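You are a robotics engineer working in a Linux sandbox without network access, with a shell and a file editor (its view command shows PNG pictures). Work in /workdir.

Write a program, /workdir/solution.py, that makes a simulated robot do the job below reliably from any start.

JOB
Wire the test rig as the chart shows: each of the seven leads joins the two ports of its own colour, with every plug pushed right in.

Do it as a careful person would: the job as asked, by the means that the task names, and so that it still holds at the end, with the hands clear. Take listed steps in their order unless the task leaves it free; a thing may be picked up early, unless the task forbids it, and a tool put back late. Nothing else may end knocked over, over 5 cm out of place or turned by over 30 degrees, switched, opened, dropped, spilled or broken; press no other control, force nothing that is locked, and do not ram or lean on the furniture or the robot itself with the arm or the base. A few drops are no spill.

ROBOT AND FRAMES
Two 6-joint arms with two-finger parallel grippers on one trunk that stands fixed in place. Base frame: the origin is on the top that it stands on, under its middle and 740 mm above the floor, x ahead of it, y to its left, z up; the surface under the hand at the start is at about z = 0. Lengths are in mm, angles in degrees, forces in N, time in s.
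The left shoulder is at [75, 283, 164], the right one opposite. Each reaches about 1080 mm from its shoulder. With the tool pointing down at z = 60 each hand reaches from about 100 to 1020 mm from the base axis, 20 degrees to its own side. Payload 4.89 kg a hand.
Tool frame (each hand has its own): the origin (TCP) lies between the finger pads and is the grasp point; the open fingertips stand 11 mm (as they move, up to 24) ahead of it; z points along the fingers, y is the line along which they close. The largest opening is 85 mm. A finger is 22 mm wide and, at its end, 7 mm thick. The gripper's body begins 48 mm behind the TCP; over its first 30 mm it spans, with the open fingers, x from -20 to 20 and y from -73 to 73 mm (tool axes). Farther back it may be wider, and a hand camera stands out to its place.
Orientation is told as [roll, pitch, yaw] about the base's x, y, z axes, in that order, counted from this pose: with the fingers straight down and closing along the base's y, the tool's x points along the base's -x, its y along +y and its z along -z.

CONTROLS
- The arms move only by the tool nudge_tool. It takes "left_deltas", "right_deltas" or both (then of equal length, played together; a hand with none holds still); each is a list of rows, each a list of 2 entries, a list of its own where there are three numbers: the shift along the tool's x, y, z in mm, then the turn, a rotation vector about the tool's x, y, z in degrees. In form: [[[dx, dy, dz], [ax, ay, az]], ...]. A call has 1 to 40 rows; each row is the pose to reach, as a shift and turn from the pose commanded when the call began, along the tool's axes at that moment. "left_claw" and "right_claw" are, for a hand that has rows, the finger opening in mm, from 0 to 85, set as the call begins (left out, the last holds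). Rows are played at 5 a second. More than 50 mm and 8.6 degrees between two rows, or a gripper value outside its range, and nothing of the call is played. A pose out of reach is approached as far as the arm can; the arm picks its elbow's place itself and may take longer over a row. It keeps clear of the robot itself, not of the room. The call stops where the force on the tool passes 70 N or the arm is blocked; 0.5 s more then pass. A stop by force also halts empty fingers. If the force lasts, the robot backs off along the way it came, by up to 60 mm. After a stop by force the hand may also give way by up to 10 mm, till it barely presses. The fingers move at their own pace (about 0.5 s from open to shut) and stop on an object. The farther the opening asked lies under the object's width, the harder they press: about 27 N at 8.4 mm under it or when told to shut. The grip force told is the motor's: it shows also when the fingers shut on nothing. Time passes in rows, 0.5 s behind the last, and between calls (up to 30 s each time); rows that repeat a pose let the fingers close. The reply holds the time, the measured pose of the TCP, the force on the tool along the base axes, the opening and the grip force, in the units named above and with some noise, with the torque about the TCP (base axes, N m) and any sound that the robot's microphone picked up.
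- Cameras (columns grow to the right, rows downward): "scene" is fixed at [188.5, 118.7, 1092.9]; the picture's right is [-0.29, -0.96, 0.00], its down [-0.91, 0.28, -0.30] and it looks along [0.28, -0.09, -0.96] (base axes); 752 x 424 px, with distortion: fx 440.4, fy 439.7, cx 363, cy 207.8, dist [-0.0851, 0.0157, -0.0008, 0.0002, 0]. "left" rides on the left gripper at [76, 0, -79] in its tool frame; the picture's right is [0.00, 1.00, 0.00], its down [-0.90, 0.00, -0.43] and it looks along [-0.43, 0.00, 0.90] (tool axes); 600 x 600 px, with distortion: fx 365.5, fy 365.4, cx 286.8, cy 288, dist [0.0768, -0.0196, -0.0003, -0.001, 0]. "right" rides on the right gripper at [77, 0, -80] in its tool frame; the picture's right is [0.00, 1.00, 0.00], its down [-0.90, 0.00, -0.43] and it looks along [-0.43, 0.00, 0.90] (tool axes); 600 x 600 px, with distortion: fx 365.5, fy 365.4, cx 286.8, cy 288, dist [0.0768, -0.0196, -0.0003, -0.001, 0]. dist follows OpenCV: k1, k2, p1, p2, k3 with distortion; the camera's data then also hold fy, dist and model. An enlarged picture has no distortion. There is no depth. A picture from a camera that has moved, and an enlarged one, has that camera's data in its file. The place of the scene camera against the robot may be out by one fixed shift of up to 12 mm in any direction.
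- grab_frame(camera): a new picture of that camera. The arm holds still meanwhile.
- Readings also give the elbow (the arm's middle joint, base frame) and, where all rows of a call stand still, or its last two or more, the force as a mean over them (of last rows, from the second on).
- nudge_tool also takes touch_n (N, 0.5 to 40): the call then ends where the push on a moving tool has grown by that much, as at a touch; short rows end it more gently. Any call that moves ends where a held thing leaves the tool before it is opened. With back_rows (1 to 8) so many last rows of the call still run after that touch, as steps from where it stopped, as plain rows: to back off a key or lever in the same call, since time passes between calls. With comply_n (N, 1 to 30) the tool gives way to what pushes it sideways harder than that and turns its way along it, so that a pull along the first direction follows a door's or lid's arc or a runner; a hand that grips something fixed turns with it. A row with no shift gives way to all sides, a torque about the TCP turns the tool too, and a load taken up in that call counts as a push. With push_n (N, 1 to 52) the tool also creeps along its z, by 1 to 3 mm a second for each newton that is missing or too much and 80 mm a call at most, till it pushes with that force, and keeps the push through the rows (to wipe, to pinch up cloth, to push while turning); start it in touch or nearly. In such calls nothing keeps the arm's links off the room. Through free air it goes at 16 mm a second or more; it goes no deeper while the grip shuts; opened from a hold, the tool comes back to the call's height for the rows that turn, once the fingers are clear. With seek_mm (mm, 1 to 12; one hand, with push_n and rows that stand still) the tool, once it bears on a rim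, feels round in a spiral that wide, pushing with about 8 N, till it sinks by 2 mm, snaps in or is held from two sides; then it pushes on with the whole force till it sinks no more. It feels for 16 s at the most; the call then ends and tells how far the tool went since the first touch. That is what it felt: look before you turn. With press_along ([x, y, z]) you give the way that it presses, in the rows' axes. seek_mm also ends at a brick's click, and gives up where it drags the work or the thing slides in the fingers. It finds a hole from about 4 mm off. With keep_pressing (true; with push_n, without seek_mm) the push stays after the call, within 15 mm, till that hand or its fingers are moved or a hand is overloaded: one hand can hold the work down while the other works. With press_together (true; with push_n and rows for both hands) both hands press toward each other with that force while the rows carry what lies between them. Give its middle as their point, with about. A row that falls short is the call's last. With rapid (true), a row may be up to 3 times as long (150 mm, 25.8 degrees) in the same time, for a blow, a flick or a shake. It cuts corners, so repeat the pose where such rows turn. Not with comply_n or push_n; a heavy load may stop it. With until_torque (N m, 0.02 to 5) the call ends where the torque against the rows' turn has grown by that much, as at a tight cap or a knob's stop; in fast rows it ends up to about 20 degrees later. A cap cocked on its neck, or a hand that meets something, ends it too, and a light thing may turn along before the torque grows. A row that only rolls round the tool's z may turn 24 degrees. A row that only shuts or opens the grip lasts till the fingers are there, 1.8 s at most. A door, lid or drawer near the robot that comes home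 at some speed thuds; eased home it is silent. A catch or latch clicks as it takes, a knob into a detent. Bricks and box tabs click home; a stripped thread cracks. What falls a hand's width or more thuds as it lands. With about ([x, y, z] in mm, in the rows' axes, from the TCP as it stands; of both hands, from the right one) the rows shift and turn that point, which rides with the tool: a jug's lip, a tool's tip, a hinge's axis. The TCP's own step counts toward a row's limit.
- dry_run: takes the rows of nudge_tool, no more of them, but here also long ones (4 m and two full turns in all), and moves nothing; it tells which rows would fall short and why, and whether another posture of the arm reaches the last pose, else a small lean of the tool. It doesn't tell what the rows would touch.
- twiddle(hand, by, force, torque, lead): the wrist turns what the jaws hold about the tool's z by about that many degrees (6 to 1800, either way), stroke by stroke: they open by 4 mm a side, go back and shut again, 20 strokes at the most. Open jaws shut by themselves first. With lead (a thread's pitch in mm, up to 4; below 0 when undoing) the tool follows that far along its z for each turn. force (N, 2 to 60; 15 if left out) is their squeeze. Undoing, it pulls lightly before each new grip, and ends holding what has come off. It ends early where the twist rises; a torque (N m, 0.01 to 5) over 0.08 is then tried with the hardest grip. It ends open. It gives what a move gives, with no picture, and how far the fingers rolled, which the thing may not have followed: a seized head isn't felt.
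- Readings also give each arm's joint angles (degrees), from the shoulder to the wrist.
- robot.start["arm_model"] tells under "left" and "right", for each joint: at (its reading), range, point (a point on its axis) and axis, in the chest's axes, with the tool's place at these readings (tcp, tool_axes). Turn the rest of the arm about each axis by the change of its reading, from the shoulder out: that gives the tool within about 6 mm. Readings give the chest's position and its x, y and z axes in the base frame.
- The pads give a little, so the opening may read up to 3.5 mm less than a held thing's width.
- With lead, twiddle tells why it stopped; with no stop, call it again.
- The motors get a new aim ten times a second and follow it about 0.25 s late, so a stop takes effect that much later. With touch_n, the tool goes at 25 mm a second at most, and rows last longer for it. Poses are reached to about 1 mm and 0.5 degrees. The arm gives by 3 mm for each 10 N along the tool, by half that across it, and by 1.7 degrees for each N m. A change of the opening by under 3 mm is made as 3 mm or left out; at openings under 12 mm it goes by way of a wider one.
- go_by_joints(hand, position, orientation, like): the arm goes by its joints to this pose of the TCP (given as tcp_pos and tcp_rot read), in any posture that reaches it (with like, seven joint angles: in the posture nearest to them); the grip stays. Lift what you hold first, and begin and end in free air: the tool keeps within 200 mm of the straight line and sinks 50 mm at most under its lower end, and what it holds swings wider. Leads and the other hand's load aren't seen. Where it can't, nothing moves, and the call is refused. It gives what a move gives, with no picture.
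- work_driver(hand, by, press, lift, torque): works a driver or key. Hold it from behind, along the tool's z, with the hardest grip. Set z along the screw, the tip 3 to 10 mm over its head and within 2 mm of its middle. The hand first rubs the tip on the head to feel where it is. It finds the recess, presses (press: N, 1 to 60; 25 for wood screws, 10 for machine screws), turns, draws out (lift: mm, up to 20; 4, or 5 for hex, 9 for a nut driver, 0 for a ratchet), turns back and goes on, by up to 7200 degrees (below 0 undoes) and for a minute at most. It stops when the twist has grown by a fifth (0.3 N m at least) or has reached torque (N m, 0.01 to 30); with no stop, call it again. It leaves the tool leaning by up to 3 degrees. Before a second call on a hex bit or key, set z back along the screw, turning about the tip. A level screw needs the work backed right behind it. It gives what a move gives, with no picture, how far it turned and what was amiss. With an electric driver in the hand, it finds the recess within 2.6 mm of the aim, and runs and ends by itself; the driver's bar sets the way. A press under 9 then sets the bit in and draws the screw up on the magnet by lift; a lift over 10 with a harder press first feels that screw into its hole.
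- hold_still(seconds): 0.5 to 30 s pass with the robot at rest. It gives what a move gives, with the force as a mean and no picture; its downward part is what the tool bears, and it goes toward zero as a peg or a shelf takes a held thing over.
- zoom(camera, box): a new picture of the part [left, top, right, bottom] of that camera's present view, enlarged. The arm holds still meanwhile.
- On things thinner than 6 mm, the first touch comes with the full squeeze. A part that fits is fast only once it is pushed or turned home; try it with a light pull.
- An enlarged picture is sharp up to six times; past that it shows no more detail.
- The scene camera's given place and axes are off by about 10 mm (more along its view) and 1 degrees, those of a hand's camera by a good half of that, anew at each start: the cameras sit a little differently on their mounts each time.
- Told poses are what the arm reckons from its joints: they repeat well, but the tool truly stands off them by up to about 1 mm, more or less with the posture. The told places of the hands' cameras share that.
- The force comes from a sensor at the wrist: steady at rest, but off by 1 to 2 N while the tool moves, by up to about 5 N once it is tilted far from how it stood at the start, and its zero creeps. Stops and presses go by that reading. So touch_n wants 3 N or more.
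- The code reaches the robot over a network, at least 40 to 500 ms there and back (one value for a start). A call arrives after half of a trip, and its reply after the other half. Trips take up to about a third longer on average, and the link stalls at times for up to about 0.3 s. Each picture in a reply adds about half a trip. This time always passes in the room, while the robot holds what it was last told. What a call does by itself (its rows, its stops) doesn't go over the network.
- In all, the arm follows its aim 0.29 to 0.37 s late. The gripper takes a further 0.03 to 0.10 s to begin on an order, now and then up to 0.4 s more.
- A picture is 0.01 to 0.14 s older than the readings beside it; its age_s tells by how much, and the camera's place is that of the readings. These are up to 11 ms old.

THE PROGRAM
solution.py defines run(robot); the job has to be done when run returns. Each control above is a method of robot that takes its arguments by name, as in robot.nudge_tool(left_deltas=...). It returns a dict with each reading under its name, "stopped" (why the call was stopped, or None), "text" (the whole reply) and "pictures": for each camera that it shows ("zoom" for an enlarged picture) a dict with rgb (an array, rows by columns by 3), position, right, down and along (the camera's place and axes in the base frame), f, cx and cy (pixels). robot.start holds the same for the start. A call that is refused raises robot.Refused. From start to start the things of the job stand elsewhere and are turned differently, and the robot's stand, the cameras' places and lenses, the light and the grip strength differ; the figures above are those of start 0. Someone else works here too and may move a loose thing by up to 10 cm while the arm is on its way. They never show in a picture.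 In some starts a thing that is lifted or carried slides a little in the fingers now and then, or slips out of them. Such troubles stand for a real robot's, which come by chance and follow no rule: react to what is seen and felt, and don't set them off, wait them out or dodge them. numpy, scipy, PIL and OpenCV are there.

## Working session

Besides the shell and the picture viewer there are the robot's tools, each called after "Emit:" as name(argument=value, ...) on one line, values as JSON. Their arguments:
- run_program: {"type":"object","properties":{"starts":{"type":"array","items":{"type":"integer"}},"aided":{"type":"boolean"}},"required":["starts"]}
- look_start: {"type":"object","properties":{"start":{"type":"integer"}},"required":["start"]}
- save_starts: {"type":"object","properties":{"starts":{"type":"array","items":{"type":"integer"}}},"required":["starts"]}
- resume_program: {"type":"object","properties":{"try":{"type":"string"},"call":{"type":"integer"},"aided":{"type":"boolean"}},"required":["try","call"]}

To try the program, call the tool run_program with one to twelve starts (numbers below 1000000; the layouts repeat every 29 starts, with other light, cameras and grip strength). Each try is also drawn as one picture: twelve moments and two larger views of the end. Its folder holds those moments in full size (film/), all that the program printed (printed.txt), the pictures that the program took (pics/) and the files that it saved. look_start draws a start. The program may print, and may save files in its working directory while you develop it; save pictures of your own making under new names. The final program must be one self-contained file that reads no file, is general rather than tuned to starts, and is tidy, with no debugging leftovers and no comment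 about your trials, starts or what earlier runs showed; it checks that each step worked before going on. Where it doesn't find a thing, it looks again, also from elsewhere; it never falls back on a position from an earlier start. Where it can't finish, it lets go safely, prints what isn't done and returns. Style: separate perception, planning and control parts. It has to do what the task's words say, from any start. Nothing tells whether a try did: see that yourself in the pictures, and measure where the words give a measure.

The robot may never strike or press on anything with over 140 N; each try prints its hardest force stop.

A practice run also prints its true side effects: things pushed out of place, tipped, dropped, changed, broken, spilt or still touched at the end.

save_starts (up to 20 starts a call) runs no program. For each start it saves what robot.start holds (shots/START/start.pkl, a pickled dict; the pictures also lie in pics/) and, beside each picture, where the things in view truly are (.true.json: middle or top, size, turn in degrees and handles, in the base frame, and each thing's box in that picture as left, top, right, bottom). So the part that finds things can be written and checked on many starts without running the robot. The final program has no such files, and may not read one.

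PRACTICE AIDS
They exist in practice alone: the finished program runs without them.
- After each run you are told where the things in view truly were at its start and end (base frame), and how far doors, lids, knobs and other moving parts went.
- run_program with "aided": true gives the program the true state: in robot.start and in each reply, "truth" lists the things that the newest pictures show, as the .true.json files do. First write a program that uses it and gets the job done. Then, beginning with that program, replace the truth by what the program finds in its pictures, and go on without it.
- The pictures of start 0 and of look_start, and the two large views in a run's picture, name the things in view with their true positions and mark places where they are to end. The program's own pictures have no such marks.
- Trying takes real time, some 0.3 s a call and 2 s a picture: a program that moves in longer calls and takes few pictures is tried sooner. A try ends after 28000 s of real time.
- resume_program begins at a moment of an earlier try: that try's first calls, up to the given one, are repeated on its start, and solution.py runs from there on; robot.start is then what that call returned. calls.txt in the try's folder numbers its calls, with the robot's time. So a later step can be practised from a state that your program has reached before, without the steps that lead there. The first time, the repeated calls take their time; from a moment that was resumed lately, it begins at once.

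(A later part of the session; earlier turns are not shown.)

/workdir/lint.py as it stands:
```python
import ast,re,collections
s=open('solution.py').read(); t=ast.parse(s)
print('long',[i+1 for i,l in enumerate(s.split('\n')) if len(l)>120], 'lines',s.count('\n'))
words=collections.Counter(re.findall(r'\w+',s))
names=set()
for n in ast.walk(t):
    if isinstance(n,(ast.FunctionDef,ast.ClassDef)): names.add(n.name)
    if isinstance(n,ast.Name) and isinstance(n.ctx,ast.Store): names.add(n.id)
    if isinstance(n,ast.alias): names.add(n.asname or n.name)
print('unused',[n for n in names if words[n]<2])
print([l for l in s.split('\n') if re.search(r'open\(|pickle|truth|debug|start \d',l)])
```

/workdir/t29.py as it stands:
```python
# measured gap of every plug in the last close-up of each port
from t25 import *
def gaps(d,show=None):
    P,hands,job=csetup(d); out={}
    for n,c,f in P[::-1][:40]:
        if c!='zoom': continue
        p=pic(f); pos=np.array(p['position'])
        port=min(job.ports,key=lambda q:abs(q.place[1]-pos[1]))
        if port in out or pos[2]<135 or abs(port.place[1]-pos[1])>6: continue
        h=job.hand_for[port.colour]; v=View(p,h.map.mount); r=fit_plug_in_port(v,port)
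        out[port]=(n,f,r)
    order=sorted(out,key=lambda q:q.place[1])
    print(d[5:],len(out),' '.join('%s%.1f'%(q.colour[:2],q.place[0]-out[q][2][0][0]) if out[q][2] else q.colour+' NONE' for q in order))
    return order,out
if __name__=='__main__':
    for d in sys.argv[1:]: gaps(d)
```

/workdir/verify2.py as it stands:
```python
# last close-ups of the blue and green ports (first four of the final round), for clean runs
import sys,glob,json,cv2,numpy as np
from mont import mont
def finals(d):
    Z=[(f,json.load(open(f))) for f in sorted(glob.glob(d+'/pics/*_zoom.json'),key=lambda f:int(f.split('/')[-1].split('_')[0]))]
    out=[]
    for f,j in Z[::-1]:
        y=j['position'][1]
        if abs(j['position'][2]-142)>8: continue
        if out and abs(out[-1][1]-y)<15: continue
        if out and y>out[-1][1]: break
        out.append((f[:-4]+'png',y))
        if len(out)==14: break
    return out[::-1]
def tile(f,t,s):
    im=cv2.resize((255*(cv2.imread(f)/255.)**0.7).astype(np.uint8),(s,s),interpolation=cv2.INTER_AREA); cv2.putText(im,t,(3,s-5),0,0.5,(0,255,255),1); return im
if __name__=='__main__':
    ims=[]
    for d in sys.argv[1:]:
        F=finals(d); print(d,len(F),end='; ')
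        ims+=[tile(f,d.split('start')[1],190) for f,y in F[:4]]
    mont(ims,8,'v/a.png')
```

View /workdir/runs/041_start183/film.png

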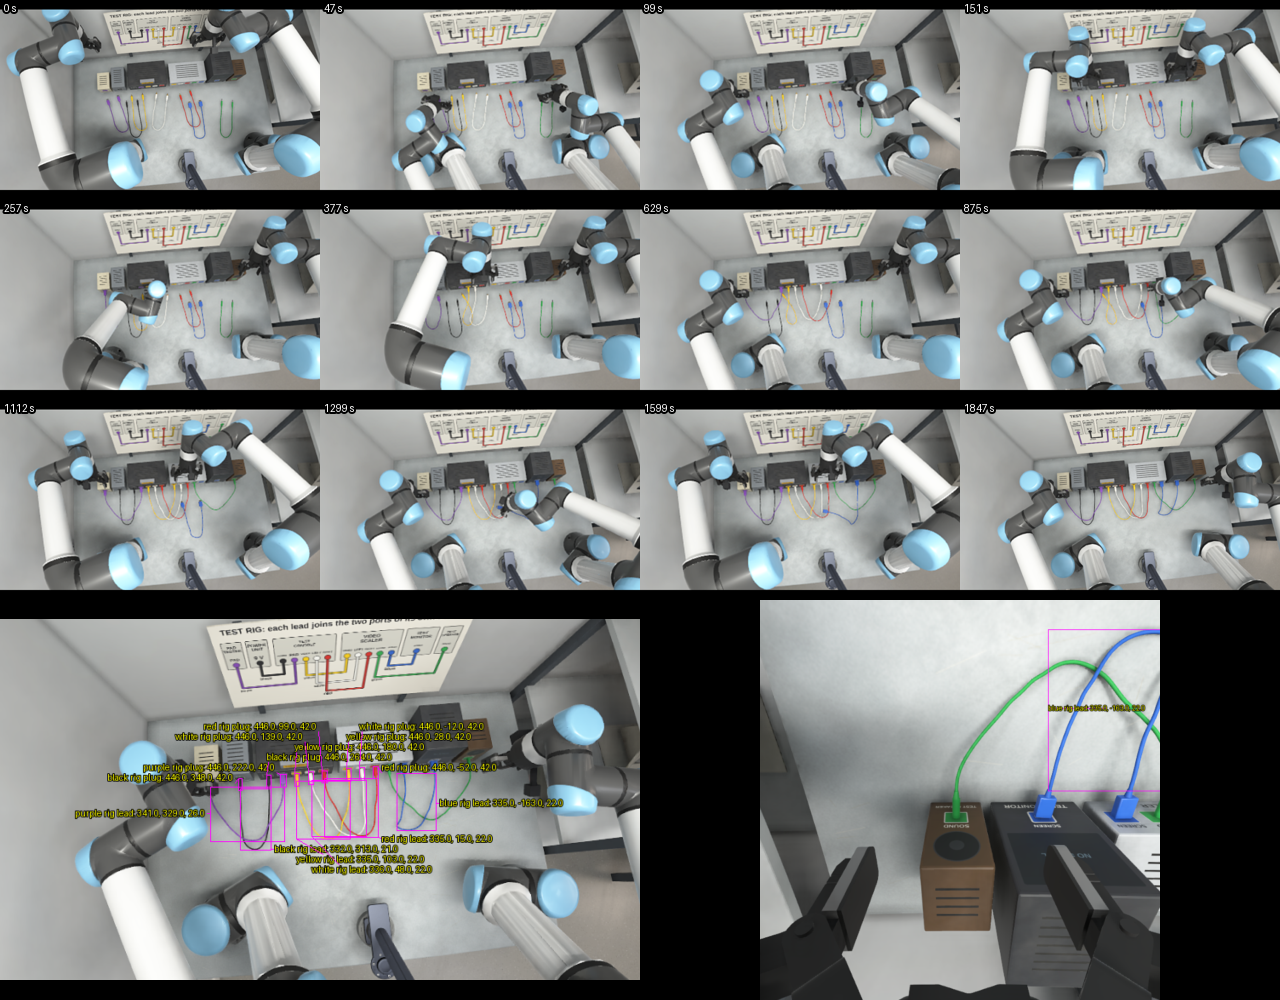

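Emit:
run_program(starts=[203,204,206,207,210,211,214,218,221,222,224,225])

```text
start 203: the program ran to its end; ended at 1494 s after 607 calls; force stops 0; side effects: none; picture: runs/042_start203/film.png
truly, at the start (base frame, mm): purple rig lead middle [346.0, 410.0, 2.0]; purple rig plug middle [463.0, 443.0, 5.0], turned -90.0 degrees; purple rig plug middle [462.0, 377.0, 5.0], turned -90.0 degrees; black rig lead middle [342.0, 260.0, 3.0]; black rig plug middle [458.0, 296.0, 5.0], turned -88.0 degrees; black rig plug middle [460.0, 230.0, 5.0], turned -88.0 degrees; yellow rig lead middle [275.0, 161.0, 3.0]; yellow rig plug middle [397.0, 160.0, 6.0], turned -106.0 degrees; yellow rig plug middle [378.0, 96.0, 6.0], turned -106.0 degrees; white rig lead middle [336.0, 21.0, 3.0]; white rig plug middle [458.0, 26.0, 6.0], turned -103.0 degrees; white rig plug middle [442.0, -39.0, 6.0], turned -103.0 degrees; red rig lead middle [229.0, -114.0, 3.0]; red rig plug middle [339.0, -61.0, 6.0], turned -80.0 degrees; red rig plug middle [350.0, -126.0, 6.0], turned -80.0 degrees; blue rig lead middle [262.0, -222.0, 4.0]
truly, at the end (base frame, mm): purple rig lead middle [391.0, 278.0, 26.0]; purple rig plug middle [496.0, 385.0, 42.0], turned -90.0 degrees; purple rig plug middle [496.0, 172.0, 42.0], turned -91.0 degrees; black rig lead middle [382.0, 256.0, 21.0]; black rig plug middle [496.0, 298.0, 42.0], turned -90.0 degrees; black rig plug middle [496.0, 214.0, 42.0], turned -90.0 degrees; yellow rig lead middle [384.0, 53.0, 23.0]; yellow rig plug middle [495.0, 130.0, 42.0], turned -91.0 degrees; yellow rig plug middle [496.0, -22.0, 42.0], turned -90.0 degrees; white rig lead middle [385.0, 14.0, 21.0]; white rig plug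 middle [496.0, 90.0, 42.0], turned -90.0 degrees; white rig plug middle [496.0, -62.0, 42.0], turned -90.0 degrees; red rig lead middle [384.0, -27.0, 24.0]; red rig plug middle [496.0, 50.0, 42.0], turned -90.0 degrees; red rig plug middle [496.0, -102.0, 42.0], turned -90.0 degrees; blue rig lead middle [382.0, -242.0, 21.0]
setback: stopped in row 11 (right hand): the held thing left the tool; the commanded pose is now the measured one
All seven leads are plugged in.

start 204: the program ran to its end; ended at 1362 s after 533 calls; force stops 0; side effects: none; picture: runs/042_start204/film.png
truly, at the start (base frame, mm): purple rig lead middle [344.0, 427.0, 2.0]; purple rig plug middle [448.0, 490.0, 5.0], turned -75.0 degrees; purple rig plug middle [465.0, 426.0, 5.0], turned -75.0 degrees; black rig lead middle [287.0, 317.0, 3.0]; black rig plug middle [401.0, 358.0, 5.0], turned -86.0 degrees; black rig plug middle [406.0, 292.0, 5.0], turned -86.0 degrees; yellow rig lead middle [316.0, 179.0, 3.0]; yellow rig plug middle [421.0, 241.0, 6.0], turned -75.0 degrees; yellow rig plug middle [437.0, 177.0, 6.0], turned -75.0 degrees; white rig lead middle [307.0, 79.0, 3.0]; white rig plug middle [423.0, 117.0, 6.0], turned -88.0 degrees; white rig plug middle [426.0, 51.0, 6.0], turned -88.0 degrees; red rig lead middle [252.0, 48.0, 4.0]; red rig plug middle [367.0, 87.0, 6.0], turned -87.0 degrees; red rig plug middle [371.0, 21.0, 6.0], turned -87.0 degrees; blue rig lead middle [204.0, -102.0, 3.0]
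truly, at the end (base frame, mm): purple rig lead middle [392.0, 381.0, 23.0]; purple rig plug middle [496.0, 485.0, 42.0], turned -90.0 degrees; purple rig plug middle [496.0, 272.0, 42.0], turned -90.0 degrees; black rig lead middle [382.0, 366.0, 21.0]; black rig plug middle [496.0, 398.0, 42.0], turned -90.0 degrees; black rig plug middle [496.0, 314.0, 42.0], turned -90.0 degrees; yellow rig lead middle [385.0, 155.0, 23.0]; yellow rig plug middle [496.0, 230.0, 42.0], turned -90.0 degrees; yellow rig plug middle [496.0, 78.0, 42.0], turned -90.0 degrees; white rig lead middle [385.0, 115.0, 21.0]; white rig plug middle [496.0, 190.0, 42.0], turned -90.0 degrees; white rig plug middle [496.0, 38.0, 42.0], turned -90.0 degrees; red rig lead middle [384.0, 72.0, 23.0]; red rig plug middle [496.0, 150.0, 42.0], turned -90.0 degrees; red rig plug middle [496.0, -2.0, 42.0], turned -90.0 degrees; blue rig lead middle [381.0, -136.0, 22.0]
All seven leads are plugged in.

start 206: the program ran to its end; ended at 1695 s after 586 calls; force stops 0; side effects: none; picture: runs/042_start206/film.png
truly, at the start (base frame, mm): purple rig lead middle [207.0, 277.0, 2.0]; purple rig plug middle [308.0, 344.0, 5.0], turned -72.0 degrees; purple rig plug middle [328.0, 282.0, 5.0], turned -72.0 degrees; black rig lead middle [362.0, 343.0, 5.0]; black rig plug middle [474.0, 304.0, 5.0], turned -124.0 degrees; black rig plug middle [438.0, 249.0, 5.0], turned -124.0 degrees; yellow rig lead middle [276.0, 166.0, 3.0]; yellow rig plug middle [397.0, 185.0, 6.0], turned -97.0 degrees; yellow rig plug middle [388.0, 119.0, 6.0], turned -97.0 degrees; white rig lead middle [342.0, 40.0, 3.0]; white rig plug middle [456.0, 84.0, 6.0], turned -85.0 degrees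; white rig plug middle [462.0, 18.0, 6.0], turned -85.0 degrees; red rig lead middle [217.0, -4.0, 4.0]; red rig plug middle [335.0, 30.0, 6.0], turned -91.0 degrees; red rig plug middle [335.0, -37.0, 6.0], turned -89.0 degrees; blue rig lead middle [332.0, -77.0, 3.0]
truly, at the end (base frame, mm): purple rig lead middle [392.0, 332.0, 23.0]; purple rig plug middle [496.0, 435.0, 42.0], turned -90.0 degrees; purple rig plug middle [496.0, 222.0, 43.0], turned -90.0 degrees; black rig lead middle [407.0, 254.0, 40.0]; black rig plug middle [496.0, 348.0, 42.0], turned -89.0 degrees; black rig plug middle [496.0, 263.0, 42.0], turned -88.0 degrees; yellow rig lead middle [385.0, 104.0, 22.0]; yellow rig plug middle [496.0, 180.0, 42.0], turned -90.0 degrees; yellow rig plug middle [496.0, 28.0, 42.0], turned -90.0 degrees; white rig lead middle [385.0, 63.0, 22.0]; white rig plug middle [496.0, 140.0, 42.0], turned -90.0 degrees; white rig plug middle [496.0, -12.0, 42.0], turned -90.0 degrees; red rig lead middle [386.0, 33.0, 24.0]; red rig plug middle [496.0, 100.0, 42.0], turned -90.0 degrees; red rig plug middle [496.0, -52.0, 42.0], turned -90.0 degrees; blue rig lead middle [382.0, -186.0, 21.0]
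setback: a finger landed on something
All seven leads are plugged in.

start 207: the program ran to its end; ended at 1493 s after 543 calls; force stops 0; side effects: none; picture: runs/042_start207/film.png
truly, at the start (base frame, mm): purple rig lead middle [335.0, 384.0, 2.0]; purple rig plug middle [453.0, 415.0, 5.0], turned -91.0 degrees; purple rig plug middle [451.0, 349.0, 5.0], turned -91.0 degrees; black rig lead middle [287.0, 225.0, 3.0]; black rig plug middle [387.0, 293.0, 5.0], turned -71.0 degrees; black rig plug middle [408.0, 231.0, 5.0], turned -71.0 degrees; yellow rig lead middle [281.0, 142.0, 3.0]; yellow rig plug middle [392.0, 193.0, 6.0], turned -81.0 degrees; yellow rig plug middle [402.0, 128.0, 6.0], turned -81.0 degrees; white rig lead middle [320.0, 8.0, 3.0]; white rig plug middle [413.0, 63.0, 6.0], turned -58.0 degrees; white rig plug middle [448.0, 6.0, 6.0], turned -58.0 degrees; red rig lead middle [243.0, -54.0, 3.0]; red rig plug middle [363.0, -33.0, 6.0], turned -96.0 degrees; red rig plug middle [356.0, -99.0, 6.0], turned -96.0 degrees; blue rig lead middle [360.0, -179.0, 3.0]
truly, at the end (base frame, mm): purple rig lead middle [392.0, 331.0, 23.0]; purple rig plug middle [496.0, 435.0, 42.0], turned -90.0 degrees; purple rig plug middle [496.0, 222.0, 42.0], turned -90.0 degrees; black rig lead middle [382.0, 316.0, 21.0]; black rig plug middle [496.0, 348.0, 42.0], turned -90.0 degrees; black rig plug middle [496.0, 264.0, 42.0], turned -90.0 degrees; yellow rig lead middle [385.0, 107.0, 22.0]; yellow rig plug middle [496.0, 180.0, 42.0], turned -90.0 degrees; yellow rig plug middle [496.0, 28.0, 42.0], turned -90.0 degrees; white rig lead middle [389.0, 84.0, 22.0]; white rig plug middle [496.0, 140.0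, 42.0], turned -90.0 degrees; white rig plug middle [496.0, -12.0, 42.0], turned -90.0 degrees; red rig lead middle [385.0, 27.0, 23.0]; red rig plug middle [496.0, 100.0, 42.0], turned -90.0 degrees; red rig plug middle [496.0, -52.0, 42.0], turned -90.0 degrees; blue rig lead middle [382.0, -189.0, 22.0]
All seven leads are plugged in.

start 210: the program ran to its end; ended at 1433 s after 579 calls; force stops 0; side effects: none; picture: runs/042_start210/film.png
truly, at the start (base frame, mm): purple rig lead middle [251.0, 429.0, 2.0]; purple rig plug middle [367.0, 393.0, 5.0], turned -123.0 degrees; purple rig plug middle [331.0, 338.0, 5.0], turned -123.0 degrees; black rig lead middle [322.0, 294.0, 6.0]; black rig plug middle [430.0, 342.0, 5.0], turned -80.0 degrees; black rig plug middle [442.0, 277.0, 5.0], turned -80.0 degrees; yellow rig lead middle [329.0, 212.0, 3.0]; yellow rig plug middle [450.0, 231.0, 6.0], turned -97.0 degrees; yellow rig plug middle [442.0, 166.0, 6.0], turned -97.0 degrees; white rig lead middle [329.0, 113.0, 3.0]; white rig plug middle [449.0, 134.0, 6.0], turned -96.0 degrees; white rig plug middle [442.0, 69.0, 6.0], turned -95.0 degrees; red rig lead middle [249.0, 80.0, 4.0]; red rig plug middle [365.0, 111.0, 6.0], turned -89.0 degrees; red rig plug middle [367.0, 46.0, 6.0], turned -93.0 degrees; blue rig lead middle [221.0, -151.0, 3.0]
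truly, at the end (base frame, mm): purple rig lead middle [392.0, 380.0, 22.0]; purple rig plug middle [496.0, 485.0, 42.0], turned -90.0 degrees; purple rig plug middle [496.0, 272.0, 42.0], turned -90.0 degrees; black rig lead middle [386.0, 373.0, 24.0]; black rig plug middle [496.0, 398.0, 42.0], turned -90.0 degrees; black rig plug middle [496.0, 314.0, 42.0], turned -90.0 degrees; yellow rig lead middle [385.0, 159.0, 22.0]; yellow rig plug middle [496.0, 230.0, 42.0], turned -90.0 degrees; yellow rig plug middle [496.0, 78.0, 42.0], turned -90.0 degrees; white rig lead middle [385.0, 117.0, 22.0]; white rig plug middle [496.0, 190.0, 42.0], turned -90.0 degrees; white rig plug middle [496.0, 38.0, 42.0], turned -91.0 degrees; red rig lead middle [385.0, 71.0, 23.0]; red rig plug middle [496.0, 150.0, 42.0], turned -89.0 degrees; red rig plug middle [496.0, -2.0, 42.0], turned -90.0 degrees; blue rig lead middle [382.0, -128.0, 22.0]
All seven leads are plugged in.

start 211: the program ran to its end; ended at 1441 s after 545 calls; force stops 0; side effects: none; picture: runs/042_start211/film.png
truly, at the start (base frame, mm): purple rig lead middle [294.0, 277.0, 2.0]; purple rig plug middle [405.0, 327.0, 5.0], turned -82.0 degrees; purple rig plug middle [415.0, 262.0, 5.0], turned -82.0 degrees; black rig lead middle [293.0, 174.0, 4.0]; black rig plug middle [406.0, 215.0, 5.0], turned -87.0 degrees; black rig plug middle [414.0, 149.0, 5.0], turned -87.0 degrees; yellow rig lead middle [290.0, 164.0, 3.0]; yellow rig plug middle [419.0, 182.0, 6.0], turned -97.0 degrees; yellow rig plug middle [394.0, 117.0, 6.0], turned -92.0 degrees; white rig lead middle [262.0, -77.0, 3.0]; white rig plug middle [368.0, -17.0, 6.0], turned -76.0 degrees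; white rig plug middle [384.0, -82.0, 6.0], turned -76.0 degrees; red rig lead middle [314.0, -191.0, 3.0]; red rig plug middle [427.0, -144.0, 6.0], turned -83.0 degrees; red rig plug middle [435.0, -209.0, 6.0], turned -83.0 degrees; blue rig lead middle [323.0, -285.0, 3.0]
truly, at the end (base frame, mm): purple rig lead middle [391.0, 229.0, 24.0]; purple rig plug middle [496.0, 335.0, 42.0], turned -90.0 degrees; purple rig plug middle [496.0, 122.0, 42.0], turned -90.0 degrees; black rig lead middle [382.0, 213.0, 22.0]; black rig plug middle [496.0, 248.0, 42.0], turned -90.0 degrees; black rig plug middle [496.0, 164.0, 42.0], turned -90.0 degrees; yellow rig lead middle [387.0, 17.0, 21.0]; yellow rig plug middle [496.0, 80.0, 42.0], turned -90.0 degrees; yellow rig plug middle [496.0, -72.0, 42.0], turned -91.0 degrees; white rig lead middle [385.0, -40.0, 21.0]; white rig plug middle [496.0, 40.0, 41.0], turned -90.0 degrees; white rig plug middle [496.0, -112.0, 42.0], turned -90.0 degrees; red rig lead middle [384.0, -75.0, 24.0]; red rig plug middle [496.0, 0.0, 42.0], turned -90.0 degrees; red rig plug middle [496.0, -152.0, 42.0], turned -90.0 degrees; blue rig lead middle [382.0, -282.0, 21.0]
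setback: no plug lies there
All seven leads are plugged in.

start 214: the program ran to its end; ended at 1638 s after 582 calls; force stops 0; side effects: none; picture: runs/042_start214/film.png
truly, at the start (base frame, mm): purple rig lead middle [245.0, 423.0, 2.0]; purple rig plug middle [365.0, 403.0, 5.0], turned -115.0 degrees; purple rig plug middle [337.0, 343.0, 5.0], turned -115.0 degrees; black rig lead middle [286.0, 284.0, 4.0]; black rig plug middle [400.0, 314.0, 5.0], turned -90.0 degrees; black rig plug middle [406.0, 259.0, 5.0], turned -91.0 degrees; yellow rig lead middle [321.0, 272.0, 4.0]; yellow rig plug middle [442.0, 281.0, 6.0], turned -102.0 degrees; yellow rig plug middle [429.0, 216.0, 6.0], turned -98.0 degrees; white rig lead middle [252.0, 138.0, 3.0]; white rig plug middle [372.0, 160.0, 6.0], turned -95.0 degrees; white rig plug middle [366.0, 95.0, 6.0], turned -95.0 degrees; red rig lead middle [234.0, -5.0, 3.0]; red rig plug middle [340.0, 55.0, 6.0], turned -76.0 degrees; red rig plug middle [356.0, -9.0, 6.0], turned -76.0 degrees; blue rig lead middle [244.0, -164.0, 3.0]
truly, at the end (base frame, mm): purple rig lead middle [392.0, 329.0, 22.0]; purple rig plug middle [496.0, 435.0, 42.0], turned -90.0 degrees; purple rig plug middle [496.0, 222.0, 42.0], turned -90.0 degrees; black rig lead middle [412.0, 247.0, 24.0]; black rig plug middle [496.0, 348.0, 42.0], turned -90.0 degrees; black rig plug middle [496.0, 264.0, 42.0], turned -90.0 degrees; yellow rig lead middle [418.0, 118.0, 26.0]; yellow rig plug middle [496.0, 180.0, 42.0], turned -89.0 degrees; yellow rig plug middle [496.0, 28.0, 42.0], turned -91.0 degrees; white rig lead middle [402.0, 60.0, 28.0]; white rig plug middle [496.0, -12.0, 42.0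], turned -90.0 degrees; white rig plug middle [496.0, 140.0, 42.0], turned -89.0 degrees; red rig lead middle [385.0, 25.0, 21.0]; red rig plug middle [496.0, 100.0, 42.0], turned -89.0 degrees; red rig plug middle [496.0, -52.0, 42.0], turned -90.0 degrees; blue rig lead middle [382.0, -177.0, 22.0]
All seven leads are plugged in.

start 218: the program ran to its end; ended at 1542 s after 596 calls; force stops 0; side effects: none; picture: runs/042_start218/film.png
truly, at the start (base frame, mm): purple rig lead middle [189.0, 286.0, 3.0]; purple rig plug middle [313.0, 318.0, 5.0], turned -91.0 degrees; purple rig plug middle [297.0, 225.0, 5.0], turned -103.0 degrees; black rig lead middle [288.0, 314.0, 3.0]; black rig plug middle [403.0, 272.0, 5.0], turned -126.0 degrees; black rig plug middle [363.0, 219.0, 5.0], turned -120.0 degrees; yellow rig lead middle [265.0, 61.0, 3.0]; yellow rig plug middle [343.0, 154.0, 6.0], turned -54.0 degrees; yellow rig plug middle [380.0, 100.0, 6.0], turned -59.0 degrees; white rig lead middle [270.0, -33.0, 3.0]; white rig plug middle [370.0, 21.0, 6.0], turned -76.0 degrees; white rig plug middle [394.0, -20.0, 6.0], turned -74.0 degrees; red rig lead middle [282.0, -150.0, 3.0]; red rig plug middle [384.0, -82.0, 6.0], turned -72.0 degrees; red rig plug middle [404.0, -145.0, 6.0], turned -72.0 degrees; blue rig lead middle [247.0, -250.0, 5.0]
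truly, at the end (base frame, mm): purple rig lead middle [342.0, 277.0, 23.0]; purple rig plug middle [446.0, 385.0, 43.0], turned -89.0 degrees; purple rig plug middle [446.0, 172.0, 42.0], turned -90.0 degrees; black rig lead middle [332.0, 261.0, 21.0]; black rig plug middle [446.0, 298.0, 42.0], turned -90.0 degrees; black rig plug middle [446.0, 214.0, 42.0], turned -90.0 degrees; yellow rig lead middle [335.0, 52.0, 23.0]; yellow rig plug middle [446.0, 130.0, 41.0], turned -90.0 degrees; yellow rig plug middle [446.0, -22.0, 42.0], turned -90.0 degrees; white rig lead middle [336.0, 3.0, 22.0]; white rig plug middle [446.0, 90.0, 42.0], turned -90.0 degrees; white rig plug middle [446.0, -62.0, 42.0], turned -90.0 degrees; red rig lead middle [336.0, -15.0, 23.0]; red rig plug middle [446.0, 50.0, 42.0], turned -90.0 degrees; red rig plug middle [446.0, -102.0, 42.0], turned -90.0 degrees; blue rig lead middle [334.0, -236.0, 20.0]
All seven leads are plugged in.

start 221: the program ran to its end; ended at 1391 s after 533 calls; force stops 0; side effects: none; picture: runs/042_start221/film.png
truly, at the start (base frame, mm): purple rig lead middle [243.0, 521.0, 2.0]; purple rig plug middle [363.0, 508.0, 5.0], turned -112.0 degrees; purple rig plug middle [339.0, 447.0, 5.0], turned -112.0 degrees; black rig lead middle [241.0, 308.0, 3.0]; black rig plug middle [355.0, 351.0, 5.0], turned -85.0 degrees; black rig plug middle [361.0, 286.0, 5.0], turned -85.0 degrees; yellow rig lead middle [244.0, 216.0, 3.0]; yellow rig plug middle [360.0, 253.0, 6.0], turned -88.0 degrees; yellow rig plug middle [362.0, 187.0, 6.0], turned -88.0 degrees; white rig lead middle [260.0, 111.0, 3.0]; white rig plug middle [380.0, 136.0, 6.0], turned -94.0 degrees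; white rig plug middle [375.0, 70.0, 6.0], turned -94.0 degrees; red rig lead middle [240.0, 28.0, 3.0]; red rig plug middle [362.0, 23.0, 6.0], turned -108.0 degrees; red rig plug middle [342.0, -40.0, 6.0], turned -108.0 degrees; blue rig lead middle [258.0, -110.0, 3.0]
truly, at the end (base frame, mm): purple rig lead middle [341.0, 379.0, 26.0]; purple rig plug middle [446.0, 485.0, 42.0], turned -90.0 degrees; purple rig plug middle [446.0, 272.0, 42.0], turned -90.0 degrees; black rig lead middle [332.0, 354.0, 21.0]; black rig plug middle [446.0, 398.0, 42.0], turned -90.0 degrees; black rig plug middle [446.0, 314.0, 42.0], turned -90.0 degrees; yellow rig lead middle [335.0, 156.0, 22.0]; yellow rig plug middle [446.0, 230.0, 42.0], turned -90.0 degrees; yellow rig plug middle [446.0, 78.0, 42.0], turned -90.0 degrees; white rig lead middle [335.0, 115.0, 22.0]; white rig plug middle [446.0, 190.0, 42.0], turned -90.0 degrees; white rig plug middle [446.0, 38.0, 42.0], turned -90.0 degrees; red rig lead middle [335.0, 75.0, 23.0]; red rig plug middle [446.0, 150.0, 42.0], turned -90.0 degrees; red rig plug middle [446.0, -2.0, 42.0], turned -90.0 degrees; blue rig lead middle [332.0, -127.0, 21.0]
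All seven leads are plugged in.

start 222: the program ran to its end; ended at 1302 s after 537 calls; force stops 0; side effects: none; picture: runs/042_start222/film.png
truly, at the start (base frame, mm): purple rig lead middle [284.0, 478.0, 2.0]; purple rig plug middle [404.0, 495.0, 5.0], turned -98.0 degrees; purple rig plug middle [395.0, 429.0, 5.0], turned -98.0 degrees; black rig lead middle [287.0, 360.0, 3.0]; black rig plug middle [406.0, 380.0, 5.0], turned -96.0 degrees; black rig plug middle [400.0, 314.0, 5.0], turned -96.0 degrees; yellow rig lead middle [218.0, 255.0, 3.0]; yellow rig plug middle [340.0, 264.0, 6.0], turned -101.0 degrees; yellow rig plug middle [327.0, 200.0, 6.0], turned -101.0 degrees; white rig lead middle [287.0, 150.0, 3.0]; white rig plug middle [407.0, 126.0, 6.0], turned -117.0 degrees; white rig plug middle [377.0, 67.0, 6.0], turned -117.0 degrees; red rig lead middle [260.0, 44.0, 3.0]; red rig plug middle [379.0, 19.0, 6.0], turned -117.0 degrees; red rig plug middle [349.0, -39.0, 6.0], turned -117.0 degrees; blue rig lead middle [299.0, -126.0, 3.0]
truly, at the end (base frame, mm): purple rig lead middle [341.0, 379.0, 26.0]; purple rig plug middle [446.0, 485.0, 42.0], turned -90.0 degrees; purple rig plug middle [446.0, 272.0, 42.0], turned -91.0 degrees; black rig lead middle [332.0, 363.0, 21.0]; black rig plug middle [446.0, 398.0, 42.0], turned -90.0 degrees; black rig plug middle [446.0, 314.0, 42.0], turned -90.0 degrees; yellow rig lead middle [335.0, 152.0, 22.0]; yellow rig plug middle [446.0, 230.0, 41.0], turned -90.0 degrees; yellow rig plug middle [446.0, 78.0, 42.0], turned -90.0 degrees; white rig lead middle [335.0, 115.0, 22.0]; white rig plug middle [446.0, 190.0, 42.0], turned -90.0 degrees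; white rig plug middle [446.0, 38.0, 42.0], turned -91.0 degrees; red rig lead middle [335.0, 77.0, 23.0]; red rig plug middle [446.0, 150.0, 42.0], turned -90.0 degrees; red rig plug middle [446.0, -2.0, 42.0], turned -90.0 degrees; blue rig lead middle [332.0, -131.0, 21.0]
All seven leads are plugged in.

start 224: the program ran to its end; ended at 1410 s after 544 calls; force stops 0; side effects: none; picture: runs/042_start224/film.png
truly, at the start (base frame, mm): purple rig lead middle [266.0, 377.0, 2.0]; purple rig plug middle [382.0, 412.0, 5.0], turned -90.0 degrees; purple rig plug middle [383.0, 346.0, 5.0], turned -90.0 degrees; black rig lead middle [324.0, 286.0, 3.0]; black rig plug middle [443.0, 311.0, 5.0], turned -94.0 degrees; black rig plug middle [439.0, 246.0, 5.0], turned -94.0 degrees; yellow rig lead middle [298.0, 253.0, 4.0]; yellow rig plug middle [418.0, 277.0, 6.0], turned -95.0 degrees; yellow rig plug middle [412.0, 211.0, 6.0], turned -95.0 degrees; white rig lead middle [284.0, 137.0, 3.0]; white rig plug middle [405.0, 146.0, 6.0], turned -101.0 degrees; white rig plug middle [392.0, 82.0, 6.0], turned -101.0 degrees; red rig lead middle [331.0, -58.0, 3.0]; red rig plug middle [443.0, -10.0, 6.0], turned -83.0 degrees; red rig plug middle [451.0, -76.0, 6.0], turned -83.0 degrees; blue rig lead middle [323.0, -255.0, 3.0]
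truly, at the end (base frame, mm): purple rig lead middle [392.0, 329.0, 22.0]; purple rig plug middle [496.0, 435.0, 42.0], turned -90.0 degrees; purple rig plug middle [496.0, 222.0, 42.0], turned -91.0 degrees; black rig lead middle [404.0, 263.0, 42.0]; black rig plug middle [496.0, 347.0, 42.0], turned -87.0 degrees; black rig plug middle [496.0, 264.0, 42.0], turned -90.0 degrees; yellow rig lead middle [386.0, 91.0, 24.0]; yellow rig plug middle [496.0, 180.0, 42.0], turned -90.0 degrees; yellow rig plug middle [496.0, 28.0, 42.0], turned -90.0 degrees; white rig lead middle [386.0, 76.0, 22.0]; white rig plug middle [496.0, 140.0, 42.0], turned -90.0 degrees; white rig plug middle [496.0, -12.0, 42.0], turned -90.0 degrees; red rig lead middle [385.0, 19.0, 23.0]; red rig plug middle [496.0, 100.0, 42.0], turned -90.0 degrees; red rig plug middle [496.0, -52.0, 42.0], turned -90.0 degrees; blue rig lead middle [392.0, -204.0, 35.0]
All seven leads are plugged in.

start 225: the program ran to its end; ended at 2446 s after 944 calls; force stops 0; side effects: none; picture: runs/042_start225/film.png
truly, at the start (base frame, mm): purple rig lead middle [257.0, 254.0, 3.0]; purple rig plug middle [377.0, 253.0, 5.0], turned -107.0 degrees; purple rig plug middle [362.0, 188.0, 5.0], turned -107.0 degrees; black rig lead middle [339.0, 261.0, 3.0]; black rig plug middle [461.0, 262.0, 5.0], turned -105.0 degrees; black rig plug middle [443.0, 198.0, 5.0], turned -105.0 degrees; yellow rig lead middle [340.0, 62.0, 3.0]; yellow rig plug middle [449.0, 115.0, 6.0], turned -80.0 degrees; yellow rig plug middle [461.0, 50.0, 6.0], turned -80.0 degrees; white rig lead middle [327.0, -31.0, 3.0]; white rig plug middle [446.0, -6.0, 6.0], turned -94.0 degrees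; white rig plug middle [442.0, -72.0, 6.0], turned -94.0 degrees; red rig lead middle [342.0, -119.0, 3.0]; red rig plug middle [464.0, -107.0, 6.0], turned -100.0 degrees; red rig plug middle [452.0, -172.0, 6.0], turned -100.0 degrees; blue rig lead middle [191.0, -223.0, 3.0]
truly, at the end (base frame, mm): purple rig lead middle [392.0, 232.0, 22.0]; purple rig plug middle [496.0, 335.0, 42.0], turned -90.0 degrees; purple rig plug middle [496.0, 122.0, 42.0], turned -92.0 degrees; black rig lead middle [390.0, 226.0, 19.0]; black rig plug middle [496.0, 248.0, 42.0], turned -89.0 degrees; black rig plug middle [496.0, 164.0, 42.0], turned -89.0 degrees; yellow rig lead middle [384.0, 7.0, 23.0]; yellow rig plug middle [496.0, 80.0, 42.0], turned -90.0 degrees; yellow rig plug middle [496.0, -72.0, 42.0], turned -90.0 degrees; white rig lead middle [386.0, -46.0, 22.0]; white rig plug middle [496.0, 40.0, 42.0], turned -90.0 degrees; white rig plug middle [496.0, -112.0, 42.0], turned -90.0 degrees; red rig lead middle [387.0, -61.0, 23.0]; red rig plug middle [496.0, 0.0, 42.0], turned -91.0 degrees; red rig plug middle [496.0, -152.0, 42.0], turned -90.0 degrees; blue rig lead middle [382.0, -278.0, 22.0]
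setback: a finger landed on something
setback: the plug has slipped
setback: stopped in row 5 (left hand): the force on the tool changed by as much as was asked; the commanded pose now lies on the row's line, as far along as the tool got
setback: stopped in row 2 (left hand): the force on the tool changed by as much as was asked; the commanded pose now lies on the row's line, as far along as the tool got
All seven leads are plugged in.
```

```bash
cd /workdir && python3 verify2.py runs/042_start* && echo && python3 t29.py runs/042_start* && cmp solution.py final_B.py && cmp solution.py runs/042_start225/solution.py && python3 lint.py
```

```text
runs/042_start203 14; runs/042_start204 14; runs/042_start206 14; runs/042_start207 14; runs/042_start210 14; runs/042_start211 14; runs/042_start214 14; runs/042_start218 14; runs/042_start221 14; runs/042_start222 14; runs/042_start224 14; runs/042_start225 14; 
042_start203 14 gr-0.1 bl-0.3 bl-1.0 gr-0.4 re-0.6 wh-0.4 ye-0.8 re-0.1 wh-0.5 ye-0.1 pu-0.3 bl-0.1 bl-0.0 pu-0.2
042_start204 14 gr-0.1 bl-0.3 bl-0.8 gr-0.7 re-0.1 wh-0.5 ye-0.1 re-0.0 wh0.1 ye-0.2 pu-0.1 bl0.2 bl0.2 pu-0.0
042_start206 14 gr-0.2 bl-0.0 bl0.0 gr0.1 re-0.1 wh-0.2 ye-0.5 re-0.7 wh-0.2 ye-0.1 pu-0.8 bl0.3 bl-0.4 pu-0.3
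042_start207 14 gr-0.1 bl-0.3 bl-0.3 gr0.1 re-0.1 wh-0.3 ye-0.7 re0.1 wh-0.2 ye-0.5 pu-0.1 bl-0.1 bl-0.3 pu-0.3
042_start210 14 gr-0.2 bl-0.4 bl-0.6 gr-0.3 re-0.6 wh-0.5 ye-0.6 re-0.9 wh-0.2 ye-0.6 pu0.0 bl-0.3 bl-0.3 pu-0.5
042_start211 14 gr0.2 bl-0.0 bl-0.1 gr0.1 re-0.6 wh-0.6 ye-0.4 re0.1 wh0.7 ye0.2 pu0.1 bl-0.3 bl-0.6 pu-0.6
042_start214 14 gr-0.4 bl-0.5 bl-0.4 gr-0.2 re-0.1 wh-0.8 ye-0.9 re-0.2 wh-0.3 ye-0.5 pu-0.6 bl0.0 bl-0.2 pu0.1
042_start218 14 gr-0.8 bl-0.0 bl-0.5 gr-0.4 re-0.6 wh0.0 ye-0.3 re-0.5 wh-0.6 ye0.5 pu-0.1 bl0.1 bl0.1 pu-0.1
042_start221 14 gr0.1 bl-0.1 bl-0.5 gr-0.4 re-0.3 wh-0.4 ye-0.4 re0.0 wh-0.5 ye-0.3 pu-0.5 bl-0.2 bl-0.8 pu-0.1
042_start222 14 gr0.2 bl-0.1 bl0.0 gr-1.7 re-0.1 wh-0.4 ye-0.4 re-0.3 wh-0.1 ye0.6 pu0.5 bl-0.1 bl-1.0 pu-0.5
042_start224 14 gr-0.7 bl-0.5 bl-0.3 gr-0.3 re-0.5 wh-1.0 ye-0.5 re-0.5 wh-0.6 ye-0.1 pu-0.5 bl-0.4 bl-0.8 pu-0.9
042_start225 14 gr-0.2 bl-0.2 bl-0.4 gr-0.3 re-0.7 wh-0.3 ye-0.1 re-0.2 wh-0.1 ye-0.2 pu-0.1 bl0.9 bl-1.2 pu-0.2
long [] lines 1559
unused []
[]
```

View /workdir/v/a.png

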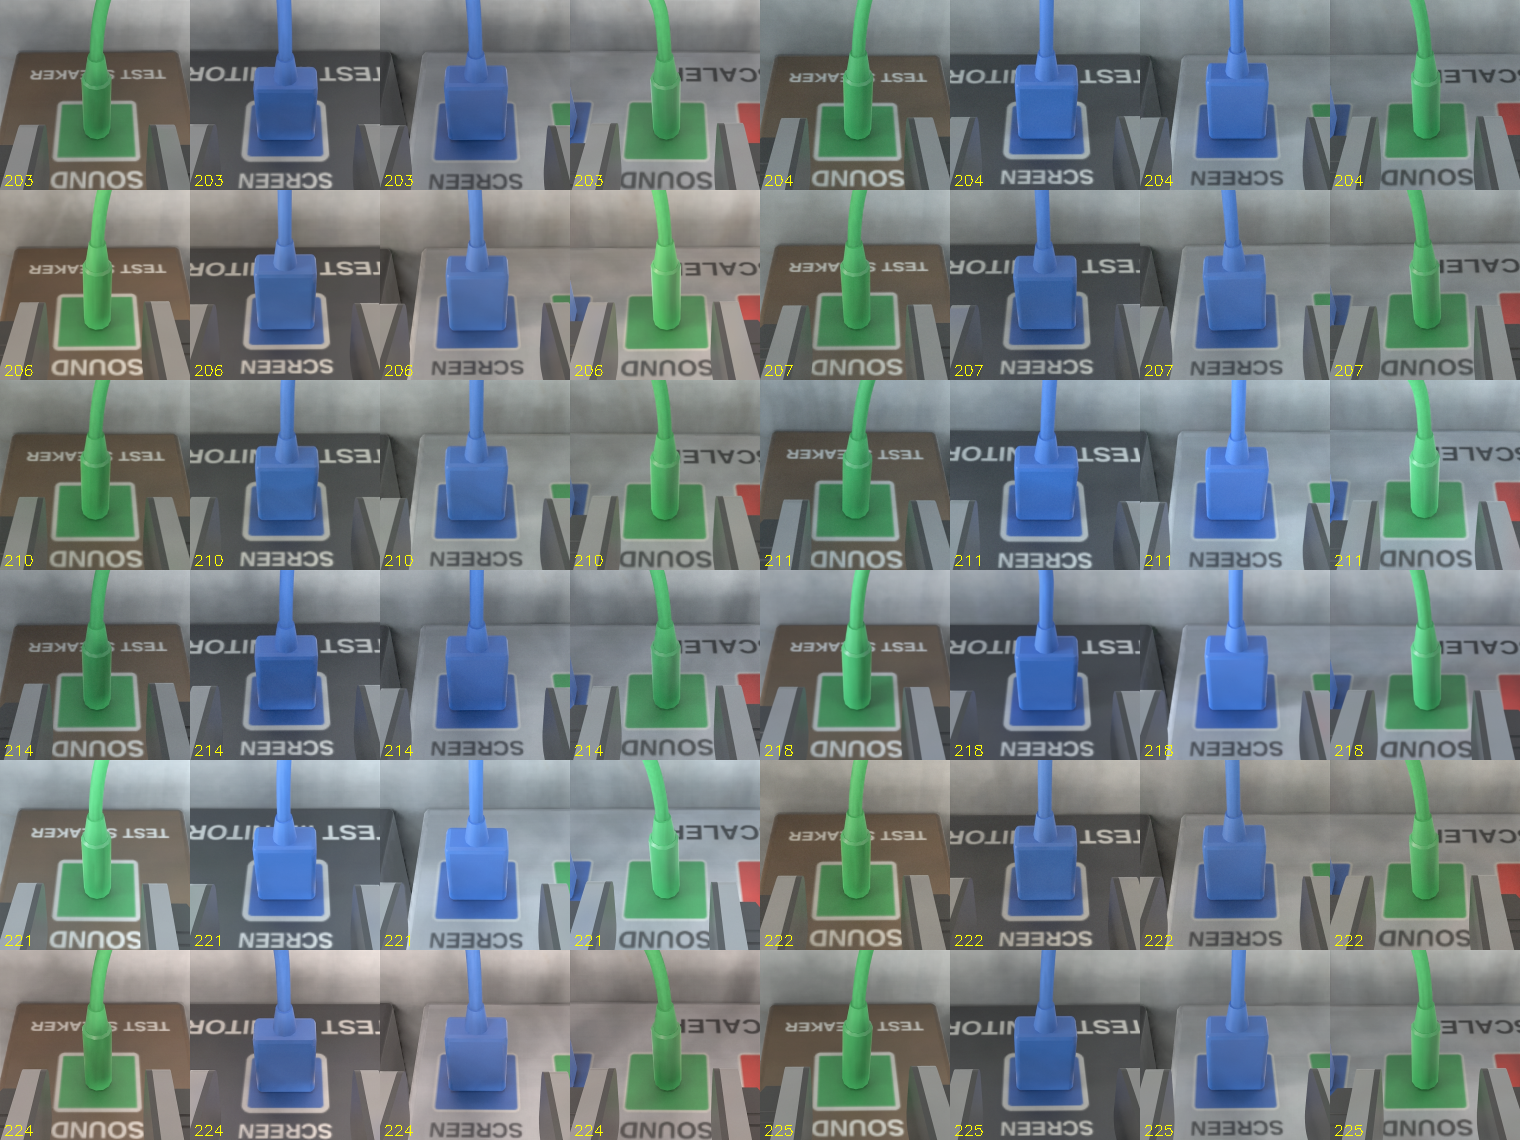

